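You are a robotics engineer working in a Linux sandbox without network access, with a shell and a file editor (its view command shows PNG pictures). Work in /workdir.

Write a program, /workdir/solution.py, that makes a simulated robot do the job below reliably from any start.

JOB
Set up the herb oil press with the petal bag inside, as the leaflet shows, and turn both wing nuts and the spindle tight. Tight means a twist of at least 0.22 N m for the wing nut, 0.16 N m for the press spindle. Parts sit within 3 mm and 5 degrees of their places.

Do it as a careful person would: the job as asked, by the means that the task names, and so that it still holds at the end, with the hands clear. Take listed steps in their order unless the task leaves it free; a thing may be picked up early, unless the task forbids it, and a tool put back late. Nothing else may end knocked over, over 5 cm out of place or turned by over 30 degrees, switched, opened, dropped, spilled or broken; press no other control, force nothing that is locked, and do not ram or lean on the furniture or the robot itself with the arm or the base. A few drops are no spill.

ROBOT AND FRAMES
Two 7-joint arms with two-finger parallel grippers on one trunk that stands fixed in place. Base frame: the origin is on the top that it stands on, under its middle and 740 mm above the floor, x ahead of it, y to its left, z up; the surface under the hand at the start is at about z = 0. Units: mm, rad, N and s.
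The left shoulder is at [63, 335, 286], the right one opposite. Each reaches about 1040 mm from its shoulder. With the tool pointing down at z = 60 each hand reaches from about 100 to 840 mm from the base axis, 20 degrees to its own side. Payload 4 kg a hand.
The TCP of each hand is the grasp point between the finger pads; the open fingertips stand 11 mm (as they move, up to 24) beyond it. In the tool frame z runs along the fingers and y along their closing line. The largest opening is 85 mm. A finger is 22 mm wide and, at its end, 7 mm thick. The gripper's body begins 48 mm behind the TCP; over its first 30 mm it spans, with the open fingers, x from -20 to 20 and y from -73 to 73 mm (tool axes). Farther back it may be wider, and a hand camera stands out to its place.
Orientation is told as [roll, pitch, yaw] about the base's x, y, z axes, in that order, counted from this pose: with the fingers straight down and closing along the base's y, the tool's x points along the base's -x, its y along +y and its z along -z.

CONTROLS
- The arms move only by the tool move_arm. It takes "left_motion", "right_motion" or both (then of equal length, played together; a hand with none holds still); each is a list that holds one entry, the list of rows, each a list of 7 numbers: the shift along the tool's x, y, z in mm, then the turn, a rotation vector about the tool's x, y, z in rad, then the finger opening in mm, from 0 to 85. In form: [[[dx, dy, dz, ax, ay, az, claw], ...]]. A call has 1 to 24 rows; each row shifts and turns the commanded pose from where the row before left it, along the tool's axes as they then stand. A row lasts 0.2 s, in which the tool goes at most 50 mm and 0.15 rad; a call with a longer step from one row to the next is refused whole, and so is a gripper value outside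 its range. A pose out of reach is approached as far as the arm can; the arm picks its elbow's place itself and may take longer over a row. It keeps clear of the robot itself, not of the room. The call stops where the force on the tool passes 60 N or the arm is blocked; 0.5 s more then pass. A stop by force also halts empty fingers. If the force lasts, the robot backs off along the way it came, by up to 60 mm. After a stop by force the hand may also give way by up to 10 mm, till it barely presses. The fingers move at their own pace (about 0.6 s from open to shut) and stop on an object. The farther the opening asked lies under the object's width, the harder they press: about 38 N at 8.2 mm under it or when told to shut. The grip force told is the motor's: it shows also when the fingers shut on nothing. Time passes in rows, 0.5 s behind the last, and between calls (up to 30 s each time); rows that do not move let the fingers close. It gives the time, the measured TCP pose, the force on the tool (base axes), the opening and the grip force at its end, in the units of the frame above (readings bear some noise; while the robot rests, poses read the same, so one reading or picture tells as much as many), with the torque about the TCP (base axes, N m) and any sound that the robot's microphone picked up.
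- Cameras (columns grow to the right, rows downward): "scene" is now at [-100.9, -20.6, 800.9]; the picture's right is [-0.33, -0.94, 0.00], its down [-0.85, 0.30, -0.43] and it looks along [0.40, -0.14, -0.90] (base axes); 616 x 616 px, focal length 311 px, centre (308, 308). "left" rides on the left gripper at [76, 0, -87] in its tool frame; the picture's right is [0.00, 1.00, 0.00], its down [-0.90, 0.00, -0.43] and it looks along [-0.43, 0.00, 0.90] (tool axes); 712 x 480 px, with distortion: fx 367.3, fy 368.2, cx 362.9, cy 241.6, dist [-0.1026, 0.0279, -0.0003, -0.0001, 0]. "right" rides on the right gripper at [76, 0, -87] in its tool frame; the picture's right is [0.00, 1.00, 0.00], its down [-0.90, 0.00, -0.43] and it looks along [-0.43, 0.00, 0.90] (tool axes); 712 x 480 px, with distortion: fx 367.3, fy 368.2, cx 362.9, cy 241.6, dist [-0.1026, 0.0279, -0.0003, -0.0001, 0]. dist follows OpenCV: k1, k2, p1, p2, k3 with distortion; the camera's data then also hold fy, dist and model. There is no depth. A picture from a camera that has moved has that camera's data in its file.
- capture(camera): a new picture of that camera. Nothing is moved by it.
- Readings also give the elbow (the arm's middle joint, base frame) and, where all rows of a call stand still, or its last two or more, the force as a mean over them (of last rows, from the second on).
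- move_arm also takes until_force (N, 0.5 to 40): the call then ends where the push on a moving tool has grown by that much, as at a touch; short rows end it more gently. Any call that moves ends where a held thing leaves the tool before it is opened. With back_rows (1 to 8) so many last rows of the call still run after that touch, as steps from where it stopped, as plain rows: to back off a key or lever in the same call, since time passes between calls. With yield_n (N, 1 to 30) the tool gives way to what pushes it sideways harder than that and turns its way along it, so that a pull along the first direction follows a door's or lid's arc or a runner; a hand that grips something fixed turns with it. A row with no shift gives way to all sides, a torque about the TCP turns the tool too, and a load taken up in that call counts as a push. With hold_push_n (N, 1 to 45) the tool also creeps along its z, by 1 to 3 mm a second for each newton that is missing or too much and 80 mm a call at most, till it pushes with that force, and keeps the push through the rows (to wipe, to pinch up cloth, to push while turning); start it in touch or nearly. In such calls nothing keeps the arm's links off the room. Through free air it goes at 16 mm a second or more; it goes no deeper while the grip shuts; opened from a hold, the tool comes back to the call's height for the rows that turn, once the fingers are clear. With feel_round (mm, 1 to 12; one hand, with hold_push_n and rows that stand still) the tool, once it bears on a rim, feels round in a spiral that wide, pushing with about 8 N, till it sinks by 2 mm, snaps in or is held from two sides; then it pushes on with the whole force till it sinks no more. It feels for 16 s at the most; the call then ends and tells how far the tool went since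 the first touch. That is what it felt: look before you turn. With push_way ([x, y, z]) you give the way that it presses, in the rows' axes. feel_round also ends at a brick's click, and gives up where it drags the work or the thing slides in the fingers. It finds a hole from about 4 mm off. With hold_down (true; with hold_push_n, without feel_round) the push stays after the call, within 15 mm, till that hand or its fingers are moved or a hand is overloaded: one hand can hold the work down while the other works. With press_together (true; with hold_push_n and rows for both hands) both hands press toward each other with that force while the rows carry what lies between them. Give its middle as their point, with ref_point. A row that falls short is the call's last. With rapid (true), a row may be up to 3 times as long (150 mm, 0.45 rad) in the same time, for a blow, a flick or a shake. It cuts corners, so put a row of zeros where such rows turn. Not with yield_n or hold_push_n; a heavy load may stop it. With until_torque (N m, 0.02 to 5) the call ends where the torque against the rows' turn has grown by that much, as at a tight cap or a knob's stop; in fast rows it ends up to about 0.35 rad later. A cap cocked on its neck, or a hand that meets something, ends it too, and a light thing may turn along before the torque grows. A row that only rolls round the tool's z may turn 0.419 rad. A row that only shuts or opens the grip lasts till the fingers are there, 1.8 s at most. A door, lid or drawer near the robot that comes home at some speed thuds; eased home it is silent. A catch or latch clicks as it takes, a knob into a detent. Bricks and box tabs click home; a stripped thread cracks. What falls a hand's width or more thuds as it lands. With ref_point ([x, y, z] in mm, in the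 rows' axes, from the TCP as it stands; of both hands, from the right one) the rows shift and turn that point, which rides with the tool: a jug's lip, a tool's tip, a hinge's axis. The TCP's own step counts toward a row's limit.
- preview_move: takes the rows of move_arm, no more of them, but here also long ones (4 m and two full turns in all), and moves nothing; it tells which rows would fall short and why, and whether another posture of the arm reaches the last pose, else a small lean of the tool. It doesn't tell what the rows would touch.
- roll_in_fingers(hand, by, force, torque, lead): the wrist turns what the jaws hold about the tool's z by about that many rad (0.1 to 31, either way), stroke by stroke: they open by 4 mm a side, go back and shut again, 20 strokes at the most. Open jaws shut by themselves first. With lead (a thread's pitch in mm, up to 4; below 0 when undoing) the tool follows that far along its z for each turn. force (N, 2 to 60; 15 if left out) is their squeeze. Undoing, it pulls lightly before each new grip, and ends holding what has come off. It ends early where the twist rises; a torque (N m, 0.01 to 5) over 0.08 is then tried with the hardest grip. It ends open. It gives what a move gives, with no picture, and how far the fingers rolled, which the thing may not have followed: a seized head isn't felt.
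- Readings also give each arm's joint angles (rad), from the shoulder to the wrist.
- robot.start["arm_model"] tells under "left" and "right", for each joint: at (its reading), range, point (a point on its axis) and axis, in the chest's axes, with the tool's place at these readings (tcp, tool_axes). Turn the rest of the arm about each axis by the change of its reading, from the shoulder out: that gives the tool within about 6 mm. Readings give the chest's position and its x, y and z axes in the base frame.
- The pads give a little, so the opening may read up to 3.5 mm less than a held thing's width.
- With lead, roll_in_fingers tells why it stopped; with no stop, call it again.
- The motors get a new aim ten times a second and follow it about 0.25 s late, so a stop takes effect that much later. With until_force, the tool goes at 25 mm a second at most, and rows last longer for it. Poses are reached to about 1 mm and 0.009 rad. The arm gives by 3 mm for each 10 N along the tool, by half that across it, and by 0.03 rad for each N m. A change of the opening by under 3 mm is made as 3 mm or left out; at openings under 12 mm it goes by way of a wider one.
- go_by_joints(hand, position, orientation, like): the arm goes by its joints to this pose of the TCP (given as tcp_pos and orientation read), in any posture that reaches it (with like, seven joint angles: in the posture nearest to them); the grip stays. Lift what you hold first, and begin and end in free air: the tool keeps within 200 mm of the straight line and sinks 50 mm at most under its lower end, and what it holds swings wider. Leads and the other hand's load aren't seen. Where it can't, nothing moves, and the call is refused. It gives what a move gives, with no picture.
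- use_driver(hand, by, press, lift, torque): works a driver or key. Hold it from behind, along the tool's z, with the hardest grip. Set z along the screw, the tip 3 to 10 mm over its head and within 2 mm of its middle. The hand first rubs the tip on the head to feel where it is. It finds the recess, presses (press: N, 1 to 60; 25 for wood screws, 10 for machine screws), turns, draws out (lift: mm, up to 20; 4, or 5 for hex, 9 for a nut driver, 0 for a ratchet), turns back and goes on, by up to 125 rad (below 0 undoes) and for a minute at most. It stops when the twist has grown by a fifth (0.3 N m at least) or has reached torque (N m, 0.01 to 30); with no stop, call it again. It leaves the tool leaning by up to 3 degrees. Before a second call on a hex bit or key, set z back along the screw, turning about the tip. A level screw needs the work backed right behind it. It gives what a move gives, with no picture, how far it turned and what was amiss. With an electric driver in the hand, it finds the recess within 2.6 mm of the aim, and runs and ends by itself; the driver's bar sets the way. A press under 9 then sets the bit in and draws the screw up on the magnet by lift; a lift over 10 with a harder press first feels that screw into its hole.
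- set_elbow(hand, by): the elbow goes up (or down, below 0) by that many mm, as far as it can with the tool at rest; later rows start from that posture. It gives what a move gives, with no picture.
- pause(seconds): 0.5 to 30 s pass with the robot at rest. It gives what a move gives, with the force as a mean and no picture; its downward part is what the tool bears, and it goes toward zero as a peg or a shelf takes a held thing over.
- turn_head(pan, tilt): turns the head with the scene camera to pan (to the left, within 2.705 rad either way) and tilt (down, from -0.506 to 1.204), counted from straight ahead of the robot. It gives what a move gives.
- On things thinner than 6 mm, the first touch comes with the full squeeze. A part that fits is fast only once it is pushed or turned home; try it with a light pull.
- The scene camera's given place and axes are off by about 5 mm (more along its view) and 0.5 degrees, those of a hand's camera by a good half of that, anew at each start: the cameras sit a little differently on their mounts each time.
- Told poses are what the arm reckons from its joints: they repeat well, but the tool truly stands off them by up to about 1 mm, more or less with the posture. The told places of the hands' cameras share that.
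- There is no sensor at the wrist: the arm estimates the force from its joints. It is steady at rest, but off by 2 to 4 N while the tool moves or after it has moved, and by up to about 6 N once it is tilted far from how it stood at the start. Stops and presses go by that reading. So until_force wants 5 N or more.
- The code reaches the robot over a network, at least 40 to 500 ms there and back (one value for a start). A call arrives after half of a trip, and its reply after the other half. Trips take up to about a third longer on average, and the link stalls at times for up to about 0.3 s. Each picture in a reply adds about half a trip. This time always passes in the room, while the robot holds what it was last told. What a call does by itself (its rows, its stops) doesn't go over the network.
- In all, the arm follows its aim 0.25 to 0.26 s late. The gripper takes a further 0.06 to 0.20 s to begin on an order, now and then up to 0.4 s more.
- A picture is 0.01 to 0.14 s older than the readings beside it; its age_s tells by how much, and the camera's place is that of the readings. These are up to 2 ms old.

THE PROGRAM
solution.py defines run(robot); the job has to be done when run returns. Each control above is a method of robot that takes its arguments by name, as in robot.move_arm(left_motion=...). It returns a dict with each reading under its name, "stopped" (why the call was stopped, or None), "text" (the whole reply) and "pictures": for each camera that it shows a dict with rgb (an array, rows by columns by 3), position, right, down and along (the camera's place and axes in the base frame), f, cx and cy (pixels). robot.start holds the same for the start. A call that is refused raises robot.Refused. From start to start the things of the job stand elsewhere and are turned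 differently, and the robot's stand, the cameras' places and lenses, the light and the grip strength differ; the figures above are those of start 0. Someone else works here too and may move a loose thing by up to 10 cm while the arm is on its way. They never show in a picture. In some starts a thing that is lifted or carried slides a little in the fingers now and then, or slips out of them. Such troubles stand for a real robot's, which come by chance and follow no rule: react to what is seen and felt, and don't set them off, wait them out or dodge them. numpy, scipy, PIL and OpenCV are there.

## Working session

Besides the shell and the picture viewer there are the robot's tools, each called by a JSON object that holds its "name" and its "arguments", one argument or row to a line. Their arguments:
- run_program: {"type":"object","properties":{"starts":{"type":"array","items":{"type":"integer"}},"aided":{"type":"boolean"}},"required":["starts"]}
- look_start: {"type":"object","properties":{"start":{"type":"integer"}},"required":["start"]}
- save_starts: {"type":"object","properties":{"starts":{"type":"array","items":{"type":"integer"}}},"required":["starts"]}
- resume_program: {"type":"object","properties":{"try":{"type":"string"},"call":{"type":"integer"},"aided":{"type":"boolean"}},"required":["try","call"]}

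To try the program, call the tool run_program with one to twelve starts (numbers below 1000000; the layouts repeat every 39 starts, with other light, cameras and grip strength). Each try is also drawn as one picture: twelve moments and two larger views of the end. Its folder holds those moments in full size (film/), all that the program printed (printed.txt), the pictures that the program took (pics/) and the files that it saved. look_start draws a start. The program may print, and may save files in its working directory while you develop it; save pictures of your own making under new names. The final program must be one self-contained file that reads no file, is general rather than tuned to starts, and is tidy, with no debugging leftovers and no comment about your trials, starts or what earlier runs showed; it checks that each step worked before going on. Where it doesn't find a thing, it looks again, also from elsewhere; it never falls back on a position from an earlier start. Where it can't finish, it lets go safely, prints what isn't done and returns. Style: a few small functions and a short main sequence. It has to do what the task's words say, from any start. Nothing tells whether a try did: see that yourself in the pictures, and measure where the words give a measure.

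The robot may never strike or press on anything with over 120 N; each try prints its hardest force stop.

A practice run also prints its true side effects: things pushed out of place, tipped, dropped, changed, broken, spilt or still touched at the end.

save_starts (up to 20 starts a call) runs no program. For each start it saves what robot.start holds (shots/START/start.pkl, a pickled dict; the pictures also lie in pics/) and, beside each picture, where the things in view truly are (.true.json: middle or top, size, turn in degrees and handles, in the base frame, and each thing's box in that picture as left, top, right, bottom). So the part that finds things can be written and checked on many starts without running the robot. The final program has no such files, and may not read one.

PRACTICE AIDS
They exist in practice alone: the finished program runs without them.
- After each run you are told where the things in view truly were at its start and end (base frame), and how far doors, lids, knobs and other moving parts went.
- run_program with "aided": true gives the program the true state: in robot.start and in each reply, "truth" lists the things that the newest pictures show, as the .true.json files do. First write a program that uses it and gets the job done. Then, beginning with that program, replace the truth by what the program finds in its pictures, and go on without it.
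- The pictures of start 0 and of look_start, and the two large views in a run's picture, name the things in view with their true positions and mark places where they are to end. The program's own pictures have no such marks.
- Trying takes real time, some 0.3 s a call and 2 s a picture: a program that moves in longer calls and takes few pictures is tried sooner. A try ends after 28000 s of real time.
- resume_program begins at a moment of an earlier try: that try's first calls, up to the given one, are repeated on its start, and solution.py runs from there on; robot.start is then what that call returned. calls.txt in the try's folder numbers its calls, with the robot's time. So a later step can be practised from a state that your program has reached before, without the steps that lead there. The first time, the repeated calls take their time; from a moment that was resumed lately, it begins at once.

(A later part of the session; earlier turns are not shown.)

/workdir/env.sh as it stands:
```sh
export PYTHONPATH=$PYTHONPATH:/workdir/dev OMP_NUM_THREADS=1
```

```bash
cd /workdir; cat src/04_plan.py
```

```text
# ---------------------------------------------------------------- the room, and ways through it

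@dataclass
class Room:
    """What is known of the table: its things, the walls at its edges, and which parts are in the press."""
    things: list
    back: float
    right: float
    left: float
    arms: list = field(default_factory=list)
    fitted: list = field(default_factory=list)

    @property
    def base(self):
        return self.all("base")[0]

    def all(self, *kinds):
        return [thing for thing in self.things if thing.kind in kinds]

    def loose(self, *kinds):
        return [thing for thing in self.all(*kinds) if thing not in self.fitted]

    def obstacles(self, *without):
        return [thing for thing in self.things if thing.kind != "board" and thing not in without]

    def relocate(self, thing, frame):
        """Gives a thing another pose; the base takes the fitted parts along."""
        for part in self.fitted if thing is self.base else ():
            part.pose = frame @ inverse(thing.pose) @ part.pose
        thing.pose = frame

    def ground(self, points, margin=0.0):
        """The height of the table or board under points, with the boards grown by a margin."""
        height = np.zeros(np.shape(points)[:-1])
        for board in self.all("board"):
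            local = (points - board.pose[:3, 3]) @ board.pose[:3, :3]
            height[(np.abs(local[..., :2]) < board.corners.max(0)[:2] + margin).all(-1)] = BOARD_TOP
        return height

    def to_walls(self, points):
        return np.minimum(self.back - points[..., 0], np.minimum(points[..., 1] - self.right, self.left - points[..., 1]))

    def gaps(self, arm, tools, spheres, without=None):
        """For each tool pose, the gap of the spheres and the forearm to the things, and to the ground."""
        elbow, wrist = arm.links(arm.joints(tools))
        forearm = np.stack([wrist + share * (elbow - wrist) for share in (0.15, 0.35, 0.6, 1)], -2)
        points = np.concatenate([moved(tools, spheres[:, :3]), forearm], -2)
        radii = np.r_[spheres[:, 3], [48] * 4]
        things = self.obstacles(without) + [other.idle for other in self.arms if other is not arm]
        gap = (np.minimum(distance(things, points, 75.0), self.to_walls(points)) - radii).min(-1)
        return np.minimum(gap, 25), (points[..., 2] - radii - self.ground(points, 3)).min(-1)

    def way(self, arm, goal):
        """Poses from the arm's tool to a goal: directly, or by the lowest detour upward that is clear."""
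        spheres, carried = hand_spheres(arm.opening), arm.load and arm.load.thing
        if carried:
            spheres = np.r_[spheres, np.pad(moved(inverse(arm.load.grasp), carried.skin()), ((0, 0), (0, 1)))]
        ends = np.array([arm.tool, goal])
        at_ends = np.min(self.gaps(arm, ends, spheres, carried), 0) - 1.5
        for margin, height in product((20, 10, 3), range(int(ends[:, 2, 3].min()) - 1, 600, 30)):
            start, end = (raised(tool, max(0, height - tool[2, 3])) for tool in ends)
            first = arm.joints(start)
            first[5] += 2 * np.pi * np.round((arm.present_joints()[5] - first[5]) / (2 * np.pi))
            up = [*line(ends[0], start), start] if height > ends[0, 2, 3] else []
            down = [end, *line(end, goal)] if height > goal[2, 3] else []
            tools = up + arm.swing(first, arm.joints(end)) + down
            fine = np.array([step for a, b in zip([arm.tool] + tools, tools) for step in line(a, b, 9, 0.05)])
            from_ends = np.linalg.norm(fine[:, None, :3, 3] - ends[:, :3, 3], axis=-1)
            wanted = np.minimum(margin, (at_ends + 0.15 * from_ends).min(1))
            if (np.minimum(*self.gaps(arm, fine, spheres, carried)) >= wanted).all():
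                return tools
        raise Trouble(f"the {arm.name} arm has no clear way")

    def go(self, arm, goal):
        """Takes an arm to a pose, once the other one is home."""
        for other in self.arms:
            if other is not arm and apart(other.tool, other.home) > 30:
                other.follow(self.way(other, other.home))
        arm.raise_elbow()
        arm.follow(self.way(arm, goal))


APPROACH = 45


def nearest_arm(room, point):
    return min(room.arms, key=lambda arm: np.linalg.norm(point - arm.shoulder))


def crowding(gap):
    """The cost of a narrow gap."""
    return np.where(gap < 1.5, np.inf, 8 * np.clip(1 - gap / 10, 0, 1) ** 2)


BULK = np.array([sphere for sphere in hand_spheres(40) if sphere[3] > 15])


def effort(room, arm, tools, joints, without):
    """The cost of turning the arm from these joints to tool poses; infinite where it does not reach or its bulk has no room."""
    costs = np.abs(arm.joints(tools) - joints) @ (1, 0.3, 0.3, 0.3, 0.3, 0.4) + 3 * lean(tools) ** 2
    costs += np.maximum(-arm.side * tools[:, 1, 3] - 60, 0) / 40
    costs[~arm.reaches(tools) | ~arm.reaches(backed(tools, APPROACH)) | (tools[:, 2, 2] > -0.3)] = np.inf
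    near = np.isfinite(costs)
    if near.any():
        costs[near] += crowding(np.min(room.gaps(arm, np.array([tools[near], backed(tools[near], APPROACH)]), BULK, without), (0, 1)) / 2) / 2
    return costs


def backed(tools, by):
    return tools @ pose(-by * Z)


def viewpoint(room, arm, thing, earlier):
    """A tool pose whose camera sees a thing from near by, and from another side than the earlier views."""
    tilts = [np.zeros(3), *np.pad(polygon(0.35, 6), ((0, 0), (0, 1)))]
    tools = np.array([pose(thing.middle, tilt) @ pose(turn=yaw * Z) @ DOWN @ pose(-(CAMERA + far * SIGHT))
                      for tilt, yaw, far in product(tilts, np.arange(16) * np.pi / 8, (150, 190, 240, 300))])
    eyes = moved(tools, [CAMERA])[:, 0]
    costs = 0.6 * effort(room, arm, tools, arm.present_joints(), None)
    costs += np.abs(np.linalg.norm(eyes - thing.middle, axis=1) - 110 - 1.8 * thing.radius) / 50
    for view in earlier:
        costs += 8 * np.clip(1 - np.arccos(np.clip(unit(eyes - thing.middle) @ unit(view.eye - thing.middle), -1, 1)) / 0.8, 0, 1)
    order = [i for i in np.argsort(costs)[:200] if np.isfinite(costs[i])]
    gaps = np.minimum(*room.gaps(arm, tools[order], hand_spheres(WIDE_OPEN))) if order else []
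    points = moved(thing.pose, thing.skin()[::5])
    rated = [(costs[i] + 6 * np.any([other.hides(points, eyes[i]) for other in room.obstacles(thing)], 0).mean(), i)
             for i in [i for i, gap in zip(order, gaps) if gap > 20][:40]]
    if not rated:
        raise Trouble(f"the {arm.name} hand cannot get a look at the {thing.kind}")
    return tools[min(rated)[1]]


# ---------------------------------------------------------------- grasps

@dataclass
class Hold:
    """Where the pads may take a part: how wide it is there, and between which heights on the axis of the hold's frame."""
    width: float
    low: float
    high: float
    steepest: float           # the largest angle of the tool to the axis with which the part is fitted; below 0: none
    bearings: tuple = ()      # the closing line's angles about the axis; any angle if there are none
    skew: float = 0.0         # how far the closing line may stray from them
    squeeze: float = 10.0     # how far under the width the fingers are told to go
    aside: float = 0.0        # how far from the axis the pads meet, along the closing line
    frame: np.ndarray = field(default_factory=pose)


ALONG, ACROSS = (0, np.pi), (np.pi / 2, -np.pi / 2)


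def endwise(length, radius, squeeze=10):
    """Holds of a lying part by its two ends; they only serve to shift it."""
    return [Hold(length, -radius, radius, -1, ACROSS, squeeze=squeeze, frame=pose(length / 2 * Z, turn * X)) for turn in ACROSS]


HOLDS = {
    "dish": [Hold(4.5, 9, 26, 0.3, aside=42.8)],
    "cylinder": [Hold(58, 30, 64, 0.55)],
    "bag": [Hold(45, 21, 33, 0.3, squeeze=5), *endwise(35, 15, 5)],
    "piston": [Hold(20, 16, 46, 0.55)],
    "sleeve": [Hold(18, 15, 50, 0.55), *endwise(50, 7)],
    "crossbar": [Hold(30, 1, 14, 0.3, ACROSS, frame=pose(along * X)) for along in (0, -30, 30)],
    "nut": [Hold(18, 2, 12, 0, ACROSS), Hold(41.5, 9, 20.6, -1, ALONG, skew=0.4), *endwise(18, 4)],
    "spindle": [Hold(41, 64, 82, 0, tuple(np.pi / 6 + np.arange(6) * np.pi / 3)), Hold(45, 64, 82, -1), Hold(12, 30, 54, -1)],
}
REVERSIBLE = ("cylinder", "bag", "sleeve", "crossbar")


@dataclass
class Load:
    """A planned or present grasp.  The thing is picked up at `origin`; `grasp` is the tool's pose in its frame."""
    arm: Arm
    thing: Thing
    hold: Hold
    origin: np.ndarray
    grasp: np.ndarray
    opening: float


def turned_over(thing):
    return thing.pose @ pose(thing.corners[:, 2].max() * Z, np.pi * X)


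def level_bearing(frame):
    """The angle about a leaning frame's z axis of the direction across it that is level."""
    return np.arctan2(frame[2, 0], -frame[2, 1]) if lean(frame) > 0.1 else 0.0


def bearings_for(frame, hold):
    """The closing line's angles about a hold's axis, and by how much each strays from the hold's own."""
    level = level_bearing(frame)
    if not hold.bearings:
        lying = np.add.outer(ALONG, (0, -0.3, 0.3)).ravel()
        return [(level + angle, 0) for angle in (lying if lean(frame) > 0.9 else np.arange(16) * np.pi / 8)]
    to_level = np.clip(np.arctan(np.tan(level - hold.bearings[0])), -hold.skew, hold.skew) * (lean(frame) > 0.9)
    return [(angle + stray, stray) for angle in hold.bearings for stray in {0, to_level / 2, to_level}]


def grasps(room, thing, origin, hold, steepest):
    """Tool poses at a hold, none deeper than the ground allows, and a cost for each that grows as the pads cover less."""
    frame, tip, length = origin @ hold.frame, fingertip(hold.width), hold.high - hold.low
    pitches = [pitch for pitch in np.radians(np.arange(-135, 136, 7.5)) if abs(pitch) < steepest]
    local = np.array([pose((0, hold.aside, height), pitch * Y) @ DOWN @ pose((depth - tip) * Z) for pitch in pitches
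                      for height in np.arange(hold.low - 8 * abs(np.sin(pitch)) - 1, hold.high + 3, 3)
                      for depth in (0, 5, 10)[:1 + 2 * int(abs(pitch) > 0.2)]])
    bearings, strays = np.transpose(bearings_for(frame, hold))
    tools = frame @ np.array([pose(turn=(bearing - np.pi / 2) * Z) for bearing in bearings])[:, None] @ local
    tips = moved(tools, grid((-11, 11), np.outer((-1, 1), hold.width / 2 + np.array([0, 7, 15])).ravel(), [tip]))
    skin = moved(origin, thing.skin())
    hovering = np.clip((skin[:, 2] - room.ground(skin, -1)).min(), -2.5, 2.5)
    sunk = np.maximum(room.ground(tips, 2) + hovering + 0.3 - tips[..., 2], 0).max(-1)
    tools[..., :3, 3] -= tools[..., :3, 2] * (sunk / np.maximum(-tools[..., 2, 2], 0.2))[..., None]
    contacts = moved(inverse(tools) @ frame, np.linspace(hold.low, hold.high, 12)[:, None] * Z) - tip * Z
    offsets = np.maximum(hold.width / 2 * np.abs(np.sin(strays)) - 2, 0)[:, None, None, None] * local[:, None, 0, :3]
    covered = [length * ((np.abs(side[..., 0]) < 10.5) & (np.abs(side[..., 2] + 17) < 16.5)).mean(-1)
               for side in (contacts + offsets, contacts - offsets)]
    costs = (4 * (1 - np.minimum(np.mean(covered, 0), 18) / min(length, 18)) + np.abs(contacts[..., 0].mean(-1)) / 20
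             + np.maximum(-contacts[..., 2].max(-1) - 3, 0) / 5 + np.abs(strays)[:, None] + 0.3 * (sunk > 0) + 3 * np.abs(tools[..., 2, 1]))
    good = (np.min(covered, 0) > 2.5) & (np.max(covered, 0) >= 6)
    return tools[good], costs[good]


def reachable_grasps(room, arm, thing, hold, origin, purpose):
    """Grasps that serve a purpose ("fit", "stand" or "shift") as (cost, load), the best first."""
    steepest = {"fit": hold.steepest + 0.01, "stand": 1.2 * hold.frame[2, 2], "shift": np.pi}[purpose]
    if steepest < 0.005:
        return []
    tools, costs = grasps(room, thing, origin, hold, steepest)
    steep = np.arccos(np.clip(-tools[:, :3, 2] @ origin[:3, 2], -1, 1)) * (purpose != "shift")
    costs = costs + effort(room, arm, tools, arm.present_joints(), thing) + np.abs(hold.frame[0, 3]) / 20 + 2 * (1 - hold.frame[2, 2]) + steep + 2 * steep ** 2
    usable = np.isfinite(costs) & arm.reaches(raised(tools, APPROACH))
    return [(costs[i], Load(arm, thing, hold, origin, inverse(origin) @ tools[i], 0)) for i in np.argsort(costs) if usable[i]][:1200]


def clearance_costs(room, loads, gap):
    """The cost of bringing the fingers, opened by a gap more than is needed, to grasps of one kind."""
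    arm, thing, spheres = loads[0].arm, loads[0].thing, hand_spheres(min(WIDE_OPEN, loads[0].hold.width + gap))
    tools = np.array([load.origin @ load.grasp for load in loads])
    sweep = np.array([backed(tools, by) for by in (0, 8, 18, 30, APPROACH)])
    clear, above = room.gaps(arm, sweep, spheres, thing)
    own = (thing.distance(moved(sweep, spheres[:, :3]), 50.0) - spheres[:, 3]).min((0, 2))
    return crowding(clear.min(0)) + crowding(2.5 * own) + np.where(above.min(0) > -3, (16 - gap) / 8, np.inf) + crowding(above[-1])


def pick_options(room, thing, purpose):
    """The clear grasps of a thing as (cost, load), the best first, and only a few for each way that the tool points."""
    frames = [thing.pose, turned_over(thing)] if thing.kind in REVERSIBLE and lean(thing.pose) > 0.6 else [thing.pose]
    if thing.kind in ("bag", "sleeve"):
        frames = [frame @ pose(turn=level_bearing(frame) * Z) for frame in frames]
    options = []
    for arm, hold, frame in product(room.arms, HOLDS[thing.kind], frames):
        waiting, clear = reachable_grasps(room, arm, thing, hold, frame, purpose), []
        for first in range(0, len(waiting), 100):
            batch = waiting[first:first + 100]
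            if len(clear) > 60 or batch[0][0] > 5 + min([cost for cost, _ in options + clear], default=np.inf):
                break
            extras = np.array([clearance_costs(room, [load for _, load in batch], gap) for gap in (16, 8)])
            clear += [(cost + extra.min(), replace(load, opening=min(WIDE_OPEN, hold.width + (16, 8)[extra.argmin()])))
                      for (cost, load), extra in zip(batch, extras.T) if np.isfinite(extra.min())]
        options += clear
    return sorted(options, key=lambda option: option[0])


def best_place(room, load, places, costs, rise):
    """Of poses for a held thing, the one that the arm lowers it to best from `rise` above, as (cost, pose)."""
    arm, tools = load.arm, places @ load.grasp
    costs = costs + effort(room, arm, tools, arm.joints(load.origin @ load.grasp), load.thing)
    if load.hold.steepest == 0:
        costs = costs + 4 * np.abs(arm.joints(tools)[:, 5] - FIRST_ROLL)
    free = np.isfinite(costs) & arm.reaches(raised(tools, rise))
    order = [i for i in np.argsort(costs) if free[i]][:30]
    if not order:
        return np.inf, None
    down = np.array([raised(tools[order], by) for by in np.linspace(0, rise, 5)])
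    away = np.array([backed(tools[order], by) for by in (0, 15, APPROACH)])
    gaps = [np.min(room.gaps(arm, sweep, hand_spheres(load.hold.width + gap), load.thing), axis=(0, 1))
            for sweep, gap in ((down, 0), (away, 10))]
    total = costs[order] + crowding(np.minimum(*gaps))
    return total.min(), places[order[total.argmin()]]


FIRST_ROLL = -0.3      # from this angle of the last joint, strokes of half a turn stay well within its range


def best_plan(room, thing, purpose, places, costs, rise):
    """The cheapest way to take a thing to one of some poses, as (cost, load, pose)."""
    best, tried = (np.inf, None, None), Counter()
    for cost, load in pick_options(room, thing, purpose):
        sort = load.arm.name, load.hold.width, round(load.grasp[2, 2], 2), round(load.grasp[2, 0], 1), round(load.grasp[2, 3] / 2)
        tried[sort] += 1
        if cost > best[0] or len(tried) > 60:
            break
        if tried[sort] <= 2:
            more, place = best_place(room, load, places, costs, rise)
            best = min(best, (cost + more, load, place), key=lambda plan: plan[0])
    return best


def spins(frame, count=24):
    return np.array([frame @ pose(turn=angle * Z) for angle in np.arange(count) * 2 * np.pi / count])


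def handiness(room, thing, places):
    """The cost of taking a thing from these poses with the tool halfway between its axis and the vertical."""
    down = -unit(places[:, :3, 2] + Z)
    tools, costs = np.tile(pose(), (len(places), 1, 1)), []
    for arm, way in product(room.arms, (1, -1)):
        side = way * unit(np.cross(down, places[:, :3, 2] + 1e-3 * X))
        tools[:, :3] = np.stack([np.cross(side, down), side, down, moved(places, [thing.centre])[:, 0] - 10 * down], -1)
        costs.append(effort(room, arm, tools, arm.joints(arm.home), thing))
    return np.min(costs, 0)


def free_places(room, thing, attitude):
    """Poses of a thing in an attitude, at any heading, on level ground with room about it; and their costs."""
    spots = grid(np.arange(150, room.back - 150, 30), np.arange(room.right + 160, room.left - 160, 30), [0])
    spots[:, 2] = room.ground(spots, thing.radius + 8)
    space = distance(room.obstacles(thing), spots + 8 * Z, 150.0) - thing.radius
    costs = (np.linalg.norm(spots - thing.middle, axis=1) + np.linalg.norm(spots - room.base.middle, axis=1)) / 400
    costs += 3 * np.clip(1 - space / 70, 0, 1) + handiness(room, thing, np.array([pose(spot) for spot in spots]))
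    costs[(space < 20) | (spots[:, 2] != room.ground(spots, -thing.radius - 8))] = np.inf
    resting, chosen = pose(turn=attitude) @ pose(-thing.centre), []
    for i in np.argsort(costs):
        if len(chosen) < 10 and all(np.linalg.norm(spots[i] - spots[j]) > 50 for j in chosen):
            chosen.append(i)
    places = np.vstack([spins(pose(spots[i] - moved(resting, thing.corners)[:, 2].min() * Z)) @ resting for i in chosen])
    return places, np.repeat(costs[chosen], 24) + handiness(room, thing, places)
```

```bash
cd /workdir; cat src/05_job.py; cat dev/harness.py; cat dev/offline.py; cat /tmp/t10.py; cat /tmp/all10.sh; ls /tmp/*.pkl /tmp/*.py
```

```text
# ---------------------------------------------------------------- finding things

def views_round(room, arm, centre, height, aside, rolls):
    """Pictures from above a place, with the hand rolled to several sides of it."""
    heading, views = np.arctan2(*(centre - arm.shoulder)[1::-1]) + np.pi, []
    arm.opening = WIDE_OPEN
    for roll in rolls:
        tool = pose((*centre[:2], height), (heading + roll) * Z) @ DOWN @ pose(aside * X)
        if arm.reaches(tool) and np.min(room.gaps(arm, tool, hand_spheres(WIDE_OPEN))) > 15:
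            room.go(arm, tool)
            views.append(arm.look())
    return views


def overview(room, centre):
    return views_round(room, nearest_arm(room, centre), centre, 313, 60, (-2.1, 0, 2.1))


def head_view(robot, pan=0.0):
    robot.turn_head(pan=pan, tilt=1.1)
    return View(robot.capture(camera="scene")["pictures"]["scene"])


def get_ready(robot, arms):
    """Finds the table, the base and the boards, and how the hands' cameras truly sit; then the parts."""
    for arm in arms:
        arm.unfold()
    for pan in (0.0, 0.3, -0.3):
        room = read_scene(head_view(robot, pan))
        room.arms, first_guess, views = arms, room.base.pose, []
        room.things += [Thing("column", pose((*place[:2], 0))) for place in (0 * Z, *(arm.shoulder for arm in arms))]
        for arm, board in zip(arms, sorted(room.all("board"), key=lambda board: -board.middle[1])):
            views += overview(room, board.middle + 50 * X)
            if not calibrate(views_round(room, arm, room.base.middle, 200, 0, (2.25, 0.75, -0.75, -2.25)), room.base):
                break
        else:
            for thing in room.all("board", "leaflet"):
                thing.pose = pose((room.base.pose - first_guess)[:3, 3]) @ thing.pose
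            find_fixtures(views, room)
            identify(room, views)
            return room
    raise Trouble("the press base was not found")


def find_base(room):
    """Makes sure of the base's place, and looks for it with the head if it is not there."""
    for span in (12, 30):
        arm = nearest_arm(room, room.base.middle)
        views = views_round(room, arm, room.base.middle, 260, 0, (-1.2, 1.2))
        base = refit(room.base, views, room, span)
        if support(base, views, room.obstacles(room.base)) > 0.55:
            return room.relocate(room.base, base.pose)
        room.go(arm, arm.home)
        seen = read_scene(head_view(arm.robot)).base.pose
        room.relocate(room.base, max(spins(seen, 2), key=lambda frame: frame[:3, 0] @ room.base.pose[:3, 0]))
    raise Trouble("the press base is not to be found any more")


def look_again(room, kind, hints):
    """Finds the loose parts anew: about the hints and the boards, and if a kind is still missing, all over the table."""
    inside = np.array([(220, room.right + 200, 0), (room.back - 220, room.left - 200, 0)])
    rounds = [[*hints, *(board.middle + 50 * X for board in room.all("board"))],
              [room.base.middle], grid(inside[:, 0], np.linspace(*inside[:, 1], 4), [0])]
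    views = []
    for centres in rounds:
        for centre in sorted(np.clip(centres, *inside), key=lambda centre: -centre[1]):
            views += overview(room, centre)
        room.things = [thing for thing in room.things if thing not in room.loose(*PARTS)]
        identify(room, views)
        if room.loose(kind):
            return
    raise Trouble(f"no {kind} is to be seen")


def inspect(room, arm, thing):
    """Looks at a thing from two sides and fits it closely."""
    views, arm.opening = [], WIDE_OPEN
    for _ in range(2):
        room.go(arm, viewpoint(room, arm, thing, views))
        views.append(arm.look())
    frame = fit_closely(thing, views, room) if thing.kind in PARTS else refit(thing, views, room, 6, UPRIGHT).pose
    if not convincing(thing.at(frame), views, room, 0.85, thing):
        raise Trouble(f"the {thing.kind} is not where it was")
    thing.pose = frame
    return views


# ---------------------------------------------------------------- picking up and putting down

def holding(arm):
    return arm.load is not None and abs(arm.read("opening") - arm.load.opening) < 2.5


def pick(room, load, views):
    arm, thing = load.arm, load.thing
    thing.pose, arm.opening = load.origin, load.opening
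    room.go(arm, backed(thing.pose @ load.grasp, APPROACH))
    last = arm.look()
    if not convincing(refit(thing, [last], room, 3, UPRIGHT), [last], room, 0.7, thing):
        raise Trouble(f"the {thing.kind} has been moved")
    thing.pose = refine(thing, thing.pose, [*views, last], room.obstacles(thing), FREE if lean(thing.pose) > 1e-3 else UPRIGHT)
    goal = thing.pose @ load.grasp
    arm.straight(backed(goal, 25))
    arm.move(line(arm.tool, goal, 5), until_force=8)
    if apart(arm.tool, goal) > 4:
        raise Trouble(f"something is in the way of the {thing.kind}")
    arm.settle(goal)
    width = arm.grip(load.hold.width - load.hold.squeeze)
    if abs(width - load.hold.width) > 3 + 2 * (load.hold.steepest < 0):
        raise Trouble(f"the fingers did not get the {thing.kind}")
    off = (inverse(goal) @ arm.tool)[:3, 3] * (1, 0, 1)
    arm.load = replace(load, origin=thing.pose, grasp=load.grasp @ pose(off), opening=width)
    arm.straight(raised(arm.tool, APPROACH), 12)


def check_grasp(room, arm, view):
    """Sees whether the held thing has slid between the pads, and corrects the grasp."""
    load, tool = arm.load, arm.tool
    if not holding(arm):
        raise Trouble(f"the {load.thing.kind} has slipped out of the fingers")
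    thing, others = load.thing, room.obstacles(load.thing)
    thing.pose = tool @ inverse(load.grasp)
    turns = np.array([tool @ pose(turn=angle * Y) @ inverse(load.grasp) for angle in np.linspace(-0.3, 0.3, 9)])
    slides = grid(np.arange(-9, 10, 1.5), [0], np.arange(-6, 13, 1.5)) @ tool[:3, :3].T
    freedom = np.array([(*tool[:3, 0], 0, 0, 0), (*tool[:3, 2], 0, 0, 0), (0, 0, 0, *tool[:3, 1])])
    slid = best_fit(thing, [(0, thing.pose), *best_frames(thing, turns, slides, [view], others, 1, 4)], [view], others, freedom)
    expected, found = (merit(fit, [view], room, thing) for fit in (thing, slid))
    if found > 0 and expected < 0.7 * found:
        thing.pose, load.grasp = slid.pose, inverse(slid.pose) @ tool


PROBES = sorted(grid(np.arange(-4, 5, 2), np.arange(-4, 5, 2), [0]), key=np.linalg.norm)[:21]


def lower(arm, place, mouth):
    """Lowers the held thing till it rests; where it catches at the mouth that lies above the place, tries round about."""
    load = arm.load
    goal, foot = place @ load.grasp, inverse(load.grasp)[:3, 3]
    arm.settle(raised(goal, mouth + 4), foot)
    for probe in PROBES if mouth else PROBES[:1]:
        above = pose(probe) @ goal
        back_up = [raised(arm.tool, 5), raised(above, arm.tool[2, 3] - goal[2, 3] + 5)] if probe.any() else [arm.tool]
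        arm.move(back_up + line(back_up[-1], raised(above, -4), 3 + 2 * (mouth > 50)), until_force=6)
        if not holding(arm):
            raise Trouble(f"the {load.thing.kind} has slipped out of the fingers")
        if arm.tool[2, 3] - goal[2, 3] < (max(2.5, mouth / 3) if mouth else 5):
            return
    raise Trouble(f"the {load.thing.kind} does not go in")


def release(arm, opening=None):
    load = arm.load
    load.thing.pose, arm.load = arm.tool @ inverse(load.grasp), None
    arm.grip(opening or load.hold.width + 10)


def withdraw(arm):
    arm.straight(backed(arm.tool, APPROACH), 15)


def set_down(room, arm, place, mouth=0.0):
    room.go(arm, raised(place @ arm.load.grasp, mouth + 30))
    check_grasp(room, arm, arm.look())
    lower(arm, place, mouth)
    release(arm)
    withdraw(arm)


def let_go(room, arm):
    """Frees a hand after a trouble: what it still holds is put back, or else let go where it rests."""
    if holding(arm):
        with suppress(Trouble):
            arm.straight(raised(arm.tool, max(1, 165 - moved(arm.tool @ inverse(arm.load.grasp), arm.load.thing.corners)[:, 2].min())), 15)
            return set_down(room, arm, arm.load.origin)
    if holding(arm):
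        arm.move(line(arm.tool, raised(arm.tool, 25 - arm.tool[2, 3]), 5), until_force=6)
    if arm.load:
        release(arm)
    arm.grip(max(arm.opening, arm.read("opening") + 8))
    arm.move(line(arm.tool, backed(arm.tool, APPROACH * (arm.tool[2, 3] < 200)), 15))


# ---------------------------------------------------------------- the steps of the leaflet

@dataclass
class Step:
    """A part and the heights of its foot: at the end, where it is lowered to, and where it meets what takes it."""
    name: str
    kind: str
    seat: float
    rest: float
    mouth: float
    x: float = 0.0
    pitch: float = 0.0


STEPS = [
    Step("the drip dish into the base's ring", "dish", 12, 12, 16.5),
    Step("the cylinder into the dish", "cylinder", 16, 16, 22),
    Step("the petal bag into the cylinder", "bag", 22, 68, 80),
    Step("the piston onto the bag", "piston", 58, 58, 80),
    *(Step("a sleeve onto a post", "sleeve", SHOULDER_TOP, SHOULDER_TOP, POST_TOP, x) for x in (POST_X, -POST_X)),
    Step("the crossbar onto the sleeves", "crossbar", 111, 111, POST_TOP),
    *(Step("a wing nut onto a post, tight", "nut", 124.5, 131.5, POST_TOP, x, 1.25) for x in (POST_X, -POST_X)),
    Step("the spindle into the crossbar, tight", "spindle", 104.5, 120.5, 125, 0, 4),
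]


def place_for(room, step, height):
    place = room.base.pose @ pose((step.x, 0, height))
    if step.kind in ("bag", "piston"):
        place[:2, 3] = room.all("cylinder")[0].middle[:2]
    return place


def next_move(room, thing, step):
    """How to go on with a part, as (purpose, load, place): into the press, or to where it can be taken better."""
    seats = spins(place_for(room, step, step.rest), 2 if thing.kind == "crossbar" else 24)
    fit = best_plan(room, thing, "fit", seats, 0, step.mouth - step.rest + 30)
    if fit[0] < FAIR_COST or fit[1] and lean(thing.pose) < 0.6:
        return "fit", *fit
    stands = (spins(room.all("holder")[0].pose), 0) if thing.kind == "spindle" else free_places(room, thing, np.eye(3))
    for purpose, places in (("stand", stands), ("shift", free_places(room, thing, thing.pose[:3, :3]))):
        cost, load, place = best_plan(room, thing, purpose, *places, 58 if thing.kind == "spindle" else 30)
        if load:
            return purpose, cost, load, place
    raise Trouble(f"the {thing.kind} cannot be grasped")


FAIR_COST = 0
"""dev only: wraps the robot, logs calls and truth"""
import time,pickle,numpy as np,builtins
OUT=open("log.txt","a")
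def print(*a,**k): builtins.print(*a,file=OUT,flush=True)
class Log:
    def __init__(s,robot):
        s.r=robot; s.start=robot.start; s.Refused=robot.Refused; s.n=0; s.t0=time.time(); s.truth=robot.start.get('truth'); s.f=open('log.pkl','wb'); s.last=robot.start
        pickle.dump(('start',{},{k:v for k,v in robot.start.items() if k!='pictures'}),s.f)
    def __getattr__(s,name):
        def f(**k):
            s.n+=1; t=time.time()
            try: r=getattr(s.r,name)(**k)
            except s.Refused as e: print(f'  #{s.n} {name} REFUSED {e}'); raise
            if r.get('truth'): s.truth=r['truth']
            pickle.dump((name,k,{a:(b if a!='pictures' else {c:{x:y for x,y in p.items() if x!='rgb'} for c,p in b.items()}) for a,b in r.items()}),s.f); s.f.flush()
            h=k.get('hand') or ('left' if 'left_motion' in k else 'right')
            if 'time_s' in r:
                s.last=r; rows=k.get(h+'_motion'); opt={a:(np.round(b,2).tolist() if not isinstance(b,str) else b) for a,b in k.items() if 'motion' not in a and a!='hand'}
                extra={a:b for a,b in r.items() if not a.startswith(('left','right','chest','head','time','text','truth','pictures','stopped'))}
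                print(f"  #{s.n} t{r['time_s']} {h[0]} {name if name!='move_arm' else len(rows[0])} {opt or ''} p{r[h+'_tcp_pos']} o{r[h+'_orientation']} F{r[h+'_force']} Tz{r[h+'_torque'][2]} op{rows[0][-1][6] if rows else ''}/{r[h+'_opening']} g{r[h+'_grasp_force']} q{np.round(r[h+'_joint angles'],1).tolist()} {r['stopped'] or ''} {extra or ''} [{time.time()-t:.1f}|{time.time()-s.t0:.0f}]".replace(', ',','),flush=True)
            else: print(f"  #{s.n} {name} {k.get('camera','')} {r['text'][:200] if name!='capture' else ''} [{time.time()-t:.1f}]",flush=True)
            return r
        return f
    def true(s,word):
        return [(t['centre'],t['yaw'],t['tilt']) for t in s.truth or [] if word in t['name']]
import sys,pickle,types; sys.path.insert(0,'/workdir/dev')
from lib import *
import lib
fits={**pickle.load(open('/tmp/fits0.pkl','rb')),**pickle.load(open('/tmp/fits1.pkl','rb'))}
def put(arm,tool):
    r=dict(arm.reading); r[arm.name+'_tcp_pos']=tool[:3,3]; r[arm.name+'_orientation']=Rotation.from_matrix((tool@inverse(DOWN))[:3,:3]).as_euler('xyz'); r[arm.name+'_joint angles']=[0]*6+[arm.side*arm.joints(tool)[5]]; arm.reading=r
def room_of(n,upto=0):
    d=[d for d in fits if d.endswith(f'start{n}')][0]
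    L=log(d); robot=types.SimpleNamespace(start=L[0][2]); things=[Thing(*t) for t in fits[d][1]]; by=things[0].pose[1,3]
    room=Room(things,things[0].pose[0,3]+400,by-590,by+590,[Arm(robot,h) for h in('left','right')])
    for t in room.loose(*PARTS):
        if t.kind in REVERSIBLE and t.pose[2,2]<0: t.pose=turned_over(t)
        if lean(t.pose)<.2 and t.pose[2,2]>0: t.pose=pose(t.middle,np.arctan2(t.pose[1,0],t.pose[0,0])*Z)@pose(-t.centre)
    for step in STEPS[:upto]:
        th=room.loose(step.kind)[0]; th.pose=place_for(room,step,step.seat); room.fitted.append(th)
    for a in room.arms: put(a,a.home)
    return room
from offline import *
import os
for n in [int(x) for x in sys.argv[1:]]:
    room=room_of(n); o=str(n); t0=time.time(); worst=0
    for step in STEPS:
        th=room.loose(step.kind)[0]; w=f' | {step.kind[:3]}{np.degrees(np.arccos(th.pose[2,2])):.0f}'; odd=False
        for i in range(3):
            for a in room.arms: put(a,a.home); a.load=None
            try:
                t1=time.time(); purpose,cost,ld,place=next_move(room,th,step); worst=max(worst,time.time()-t1); a=ld.arm; th.pose=ld.origin; tool=th.pose@ld.grasp
                w+=f" {'' if purpose=='fit' else purpose[:2]}{a.name[0].upper()}{np.degrees(lean(tool)):.0f}>{np.degrees(lean(place@ld.grasp)):.0f}"+('n' if ld.opening<ld.hold.width+9 else '')+(f'({cost:.0f})' if cost>8 else '')
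                odd|=purpose!='fit' and lean(th.pose)>.5 or cost>8 and purpose=='fit'; stage='v'
                v=viewpoint(room,a,th,[]); put(a,v); a.opening=ld.opening; stage='a'; room.way(a,backed(tool,45)); put(a,raised(tool,45)); a.load=ld; a.opening=ld.hold.width; stage='c'
                room.way(a,raised(place@ld.grasp,30+(step.mouth-step.rest)*(purpose=='fit')+28*(purpose=='stand' and th.kind=='spindle')))
            except Trouble as e: w+=f' !!{stage}:{e}'; purpose='fit'; odd=True
            if purpose=='fit': break
            th.pose=place
        th.pose=place_for(room,step,step.seat); room.fitted.append(th); o+=w*bool(odd)
    print(o.replace('0>0',''),f'{time.time()-t0:.0f}s {worst:.0f}',flush=True)
. /workdir/env.sh; python3 /tmp/t10.py 0 1 2 3 4 5 6 > /tmp/o0 2>&1 & python3 /tmp/t10.py 9 12 14 16 18 19 21 27 > /tmp/o1 2>&1; wait; cat /tmp/o0 /tmp/o1
/tmp/cam.pkl
/tmp/col.py
/tmp/crop.py
/tmp/fits.pkl
/tmp/fits0.pkl
/tmp/fits1.pkl
/tmp/lib_src.py
/tmp/t.py
/tmp/t1.py
/tmp/t10.py
/tmp/t11.py
/tmp/t12.py
/tmp/t13.py
/tmp/t2.py
/tmp/t3.py
/tmp/t4.py
/tmp/t5.py
/tmp/t6.py
/tmp/t7.py
/tmp/t8.py
/tmp/t9.py
/tmp/x1.pkl
```

```bash
cd /workdir; cat dev/exp3.py; cat dev/survey1.py; cat dev/lib.py dev/data.py; cat /tmp/t8.py; cat pr.sh env.sh
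```

```text
import sys; sys.path.insert(0,'/workdir/dev')
from harness import Log
def park(arm):
    arm.straight(raised(arm.tool,max(1,420-arm.tool[2,3])))
    goal=pose((330,arm.side*400,400),np.pi/2*Z*arm.side*-1)@DOWN if False else pose((330,arm.side*400,400),np.pi*Z)@DOWN
    j=arm.joints(goal); s=arm.side
    like=[-s*j[0],j[1],0,j[2],s*j[3],j[4],s*j[5]]
    arm.call('go_by_joints',hand=arm.name,position=goal[:3,3].tolist(),orientation=Rotation.from_matrix((goal@inverse(DOWN))[:3,:3]).as_euler('xyz').tolist(),like=[float(v) for v in like])
    return goal
def room35(robot):
    room=Room(right=-698,left=502)
    add=lambda k,p,yaw=0,turn=None: room.things.append(Thing(k,pose(p,np.radians(yaw)*Z if turn is None else turn)))
    add('base',(238,-98,0),90); add('dish',(211.6,147.3,9)); add('cylinder',(219.7,247.3,9)); add('bag',(381,135,9))
    add('piston',(418-6.7,226,29-22),turn=0.297*Y); add('crossbar',(273,-458,17)); add('sleeve',(287,-415.6,9)); add('sleeve',(351,-265,9))
    add('nut',(188,-378,9)); add('nut',(273,-378,9)); add('spindle',(358,-338,9)); add('board',(273,-378,0)); add('board',(271,188,0),1)
    add('pegs',(273,-378,0)); add('holder',(358,-338,9)); add('leaflet',(525,-98,0),-1); add('column',(60,330,0)); add('column',(60,-330,0)); add('column',(0,0,0))
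    return room
def spins(p,n=24): return np.array([p@pose(turn=a*Z) for a in np.arange(n)*2*np.pi/n])
def plan(room,arms,thing,places,direct=True,rise=40):
    t=time.time(); opts=pick_options(room,arms,thing,direct); best=(np.inf,None,None)
    for c,load in opts[:60]:
        if c>best[0]: break
        p,c2=best_place(room,load,places,np.zeros(len(places)),rise)
        if c+c2<best[0]: best=(c+c2,load,p)
    print('plan',thing.kind,len(opts),round(best[0],1),best[1] and (best[1].arm.name,best[1].hold.width,best[1].opening,np.round(best[1].grasp[:3,2:].T,2).tolist()),round(time.time()-t,1)); return best[1:]
def pick(room,load):
    arm=load.arm; tool=load.thing.pose@load.grasp; arm.opening=load.opening
    arm.follow(room.way(arm,backed(tool,45))); arm.settle(tool)
    w=arm.grip(load.hold.width-load.hold.squeeze)
    err=inverse(tool)@arm.tool; print('pick err',err[:3,3])
    if load.thing.kind!='dish': load.grasp=load.grasp@pose(err[:3,3]*(1,0,1))
    arm.straight(raised(arm.tool,45),15)
def release(load,extra=10):
    arm=load.arm; load.thing.pose=arm.tool@inverse(load.grasp); arm.grip(load.hold.width+extra); arm.straight(backed(arm.tool,45),15)
def lower(room,load,place,entry):
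    arm=load.arm; tool=place@load.grasp
    arm.follow(room.way(arm,raised(tool,entry+25),load)); arm.settle(raised(tool,entry+4),inverse(load.grasp)[:3,3])
    st=arm.move(line(arm.tool,raised(tool,-3),3 if entry<60 else 5),until_force=6)
    print('lowered',load.thing.kind,(arm.tool@inverse(load.grasp))[:3,3]-place[:3,3],st)
    if arm.tool[2,3]-tool[2,3]>3 and load.thing.kind not in ('dish','nut','spindle'):
        arm.move([arm.tool]*2,hold_push_n=8,feel_round=3,push_way=(arm.tool[:3,:3].T@-Z).tolist())
        print('felt',(arm.tool@inverse(load.grasp))[:3,3]-place[:3,3])
        st=arm.move(line(arm.tool,raised(tool,-3),3),until_force=6)
import time
import pickle
def run(robot):
    np.set_printoptions(precision=2,suppress=True,linewidth=200)
    s0=pickle.load(open('/workdir/shots/35/start.pkl','rb')); robot=Log(robot); robot.start={**s0,**robot.start}
    room=room35(robot); base=room.all('base')[0].pose; arm=Arm(robot,'right'); arm.opening=0; arms=[None,arm]
    for k,i,p in [('dish',0,(0,0,12)),('cylinder',0,(0,0,16)),('bag',0,(0,0,22)),('piston',0,(0,0,58)),('sleeve',0,(70,0,61)),('sleeve',1,(-70,0,61)),('crossbar',0,(0,0,111)),('nut',0,(70,0,125))]: room.all(k)[i].pose=base@pose(p)
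    def do(kind,i,places,entry,arms,direct=True,keep=False):
        th=room.all(kind)[i]; load,p=plan(room,arms,th,places,direct); pick(room,load); print(robot.true(kind)); lower(room,load,p,entry)
        if keep: return load
        release(load); print(robot.true(kind))
    def rolls(angle,op,step=0.41):
        n=int(np.ceil(abs(angle)/step)); return [[0,0,0,0,0,angle/n,op]]*n
    def screw(first):
        arm.call('move_arm',right_motion=[[[0,0,1.0,0,0,0,8]]+rolls(first,8)]); print(robot.true('nut'))
        arm.call('move_arm',right_motion=[[[0,0,0,0,0,0,48],[0,0,0,0,0,0,48]]+rolls(-np.pi+0.5,48)+[[0,0,0,0,0,0,21]]])
        for i in range(16):
            st=arm.call('move_arm',right_motion=[rolls(np.pi,21)],until_torque=0.33); print(robot.true('nut'),robot.true('base'))
            if st: break
            arm.call('move_arm',right_motion=[rolls(-np.pi,48)+[[0,0,0,0,0,0,21]]])
        for i in range(10):
            arm.call('move_arm',right_motion=[rolls(0.08,21)]); print(robot.true('nut'),robot.true('base'),arm.read('torque'))
            if abs(arm.read('torque')[2])>0.5: break
        robot.pause(seconds=1)
        arm.call('move_arm',right_motion=[rolls(-0.5,34)]); arm.opening=34; arm.straight(raised(arm.tool,50)); print(robot.true('nut'))
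    screw(1.3)
    do('nut',1,spins(pose((370,-470,9))),2,arms[1:],False)
    do('nut',1,spins(base@pose((-70,0,126))),16,arms[1:],True,True)
    screw(1.3); room.all('nut')[1].pose=base@pose((-70,0,125))
    robot.capture(camera='right')
    do('spindle',0,spins(base@pose((0,0,110))),15,arms[1:],True,True)
    robot.capture(camera='right')
    for i in range(8):
        st=arm.call('roll_in_fingers',hand='right',by=12.5,force=10,torque=0.25,lead=1.75); print(robot.true('spindle'),robot.true('base'),robot.true('piston'))
        print(arm.reading['text'][arm.reading['text'].index('head pan'):])
        if st: break
    robot.capture(camera='right')
    arm.opening=60; arm.straight(raised(arm.tool,60)); robot.capture(camera='right')
import sys; sys.path.insert(0,'/workdir/dev')
from harness import Log,print
import pickle,json,os,time
def park(arm):
    arm.move(line(arm.tool,raised(arm.tool,40))); arm.move(line(arm.tool,pose((380,np.clip(arm.tool[1,3],-450,450),390),arm.tool[:3,:3])))
    goal=pose((320,arm.side*380,400),np.pi*Z)@DOWN
    j=arm.joints(goal); s=arm.side
    like=[-s*j[0],j[1],0,j[2],s*j[3],j[4],s*j[5]]
    arm.call('go_by_joints',hand=arm.name,position=goal[:3,3].tolist(),orientation=Rotation.from_matrix((goal@inverse(DOWN))[:3,:3]).as_euler('xyz').tolist(),like=[float(v) for v in like])
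    return goal
def run(robot):
    np.set_printoptions(precision=2,suppress=True,linewidth=200)
    n=int(os.getcwd().split('start')[-1])%39
    tr={t['name']:t for c in ('scene','left','right') for t in json.load(open(f'/workdir/shots/{n}/pics/000_{c}.true.json'))['things']}
    robot=Log(robot); arms=[Arm(robot,h) for h in ('left','right')]
    bx,by,_=tr['press base']['centre']; room=Room(right=by-600,left=by+700,back=bx+400)
    room.things+=[Thing('base',pose((bx,by,0),np.radians(tr['press base']['yaw'])*Z)),Thing('leaflet',pose((*tr['press leaflet']['centre'][:2],0)))]
    homes=[park(a) for a in arms]
    robot.turn_head(pan=0,tilt=1.1); robot.capture(camera='scene')
    for arm,home in zip(arms,homes):
        c=np.array([bx+85,by+arm.side*280,0]); az=np.arctan2(*(c-arm.shoulder)[1::-1])
        views=[pose(c+313*Z,(az+np.pi+a)*Z)@DOWN@pose(60*X) for a in (-2.1,0,2.1)]
        c=np.array([bx,by,0]); az=np.arctan2(*(c-arm.shoulder)[1::-1])
        views+=[pose(c+200*Z,(az+np.pi+a)*Z)@DOWN for a in (2.25,.75,-.75,-2.25)]
        for v in views:
            print(arm.reaches(v),arm.joints(v))
            arm.follow(room.way(arm,v)); robot.capture(camera=arm.name)
        if arm.name=='left': arm.follow(room.way(arm,home))
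"""dev: the program's sources as a module, plus drawing"""
import glob,sys,time
sys.path.insert(0,'/workdir/dev')
exec(compile(''.join(open(f).read() for f in sorted(glob.glob('/workdir/src/0*.py'))),'/tmp/lib_src.py','exec'))
open('/tmp/lib_src.py','w').write(''.join(open(f).read() for f in sorted(glob.glob('/workdir/src/0*.py'))))
from data import load,surveys,log
np.set_printoptions(precision=2,suppress=True,linewidth=200); cv2.setNumThreads(1)
def tool_of(r,h): return pose(r[h+'_tcp_pos'],Rotation.from_euler('xyz',r[h+'_orientation']).as_matrix())@DOWN
def views_of(shots,mounts):
    return [View(s['picture'],mounts.get(s['camera']),None if s['camera']=='scene' else hand_model(tool_of(s['reading'],s['camera']),s['reading'][s['camera']+'_opening'])) for s in shots]
def draw(view,things,focus=None,size=300,others=(),label='',half=None):
    if focus is None: s=1; c=view.size/2; W,H=view.size
    else:
        c=view.project(focus.middle); h=half or np.linalg.norm(view.slopes(focus.middle),2)*focus.radius*1.15; s=size/2/h; W=H=size
    M=np.array([[s,0,W/2-s*c[0]],[0,s,H/2-s*c[1]]]); im=cv2.warpAffine(view.rgb[...,::-1].copy(),M,(int(W),int(H)),flags=cv2.INTER_CUBIC)
    im=(255*(np.clip(im,0,255)/255.)**.75).astype('u1')
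    for t in things:
        P,n,w=seen_edges(t,t.pose[None],view,[o for o in others if o is not t])
        for p in view.project(P[w>0])@M[:,:2].T+M[:,2]: cv2.circle(im,(int(p[0]*4),int(p[1]*4)),3,(255,0,255),-1,cv2.LINE_AA,2)
    cv2.putText(im,label,(2,12),0,.42,(0,0,0),3);cv2.putText(im,label,(2,12),0,.42,(0,255,255),1)
    return im
def sheet(ims,cols,out='/workdir/v/a.png'):
    ims=list(ims); H=max(i.shape[0] for i in ims);W=max(i.shape[1] for i in ims)
    ims=[cv2.copyMakeBorder(i,0,H-i.shape[0],0,W-i.shape[1],0) for i in ims]
    while len(ims)%cols: ims.append(ims[0]*0)
    cv2.imwrite(out,np.vstack([np.hstack(ims[i:i+cols]) for i in range(0,len(ims),cols)]))
"""dev: loads a run's pictures and truth"""
import glob,json,pickle,cv2,numpy as np
KIND={'press base':'base','drip dish':'dish','perforated cylinder':'cylinder','petal bag':'bag','wooden piston':'piston','crossbar':'crossbar','spacer sleeve':'sleeve','wing nut':'nut','press spindle':'spindle','press leaflet':'leaflet','screw board':'sboard','dish board':'dboard'}
def log(d):
    f=open(d+'/log.pkl','rb'); out=[]
    while True:
        try: out.append(pickle.load(f))
        except Exception: return out
def load(d):
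    """list of dict(camera, picture, opening, reading), truth list"""
    L=log(d); files=[f for f in sorted(glob.glob(d+'/pics/*.png')) if '/000_' not in f]; shots=[]; truth={}; last=L[0][2]
    for name,k,r in L:
        for t in r.get('truth') or []:
            if t['name'] in KIND: truth[(t['name'],tuple(t['centre']))]=dict(t,kind=KIND[t['name']])
        if 'time_s' in r and name!='capture': last=r
        if name=='capture':
            p=dict(r['pictures'][k['camera']]); f=files[len(shots)]; p['rgb']=cv2.imread(f)[...,::-1].copy()
            shots.append(dict(camera=k['camera'],picture=p,reading=last,file=f,truth=r.get('truth')))
    return shots,list(truth.values())
def surveys(): return [d for d in sorted(glob.glob('/workdir/runs/01[89]_*')+glob.glob('/workdir/runs/020_*')) if len(glob.glob(d+'/pics/*.png'))>=18]
import sys,pickle; sys.path.insert(0,'/workdir/dev')
from lib import *
out={}
for d in surveys()[int(sys.argv[1])::2]:
    shots,tr=load(d); M=dict(left=pose(),right=pose()); V=views_of(shots,M); T={t['kind']:t for t in tr}; t0=time.time(); room=read_scene(V[0]); base=room.things[0]; o=d[-7:]
    p0=base.pose[:3,3].copy(); ok=calibrate(V[4:8],base); sh=pose(base.pose[:3,3]-p0); ok2=calibrate(V[11:15],base)
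    for t in room.things[1:]: t.pose=sh@t.pose
    room.things+=[Thing('column',pose(p)) for p in ((60,335,0),(60,-335,0),(0,0,0))]
    HV=V[1:4]+V[8:11]; find_fixtures(HV,room); o+=f' {int(ok)}{int(ok2)}'
    for th in room.all('board','leaflet','pegs'):
        c=min([t for t in tr if th.kind.replace('pegs','sboard') in t['kind']],key=lambda t:np.linalg.norm(t['centre'][:2]-th.pose[:2,3]))
        o+=f" {th.kind[:3]} {np.linalg.norm(th.pose[:2,3]-c['centre'][:2]):.0f}/{(np.degrees(rotation(th.pose)[2])-c['yaw']-90+90)%180-90:.0f} {support(th,HV,room.obstacles(th)):.2f}"
    o=d[-7:]; n=len(room.things); t0=time.time(); identify(room,HV)
    for th in room.things[n:]:
        c=min([t for t in tr if t['kind']==th.kind],key=lambda t:np.linalg.norm(th.middle-t['centre'])); e=np.linalg.norm(th.middle-c['centre']); tl=np.degrees(np.arccos(th.pose[2,2]))-c['tilt']
        if th.kind in REVERSIBLE: tl=np.degrees(lean(th.pose))-min(c['tilt'],180-c['tilt'])
        o+=f" {th.kind[:3]}{support(th,nearest_views(HV,th.middle,room),room.obstacles(th)):.2f}".replace('0.','.')+(f'!{e:.0f}/{tl:.0f}' if e>4 or abs(tl)>8 else '')
    o+=f' n={len(room.things)-n}'
    print(o,f'{time.time()-t0:.0f}s',flush=True); out[d]=(M,[(t.kind,t.pose) for t in room.things])
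pickle.dump(out,open(f'/tmp/fits{sys.argv[1]}.pkl','wb'))
#!/bin/bash
# pr.sh run [width]
cat runs/$1*/log.txt | sed 's/stopped in row \([0-9]*\).*force on the tool changed.*as far along as the tool got/STOP\1/' | cut -c1-${2:-260}
export PYTHONPATH=$PYTHONPATH:/workdir/dev OMP_NUM_THREADS=1
```

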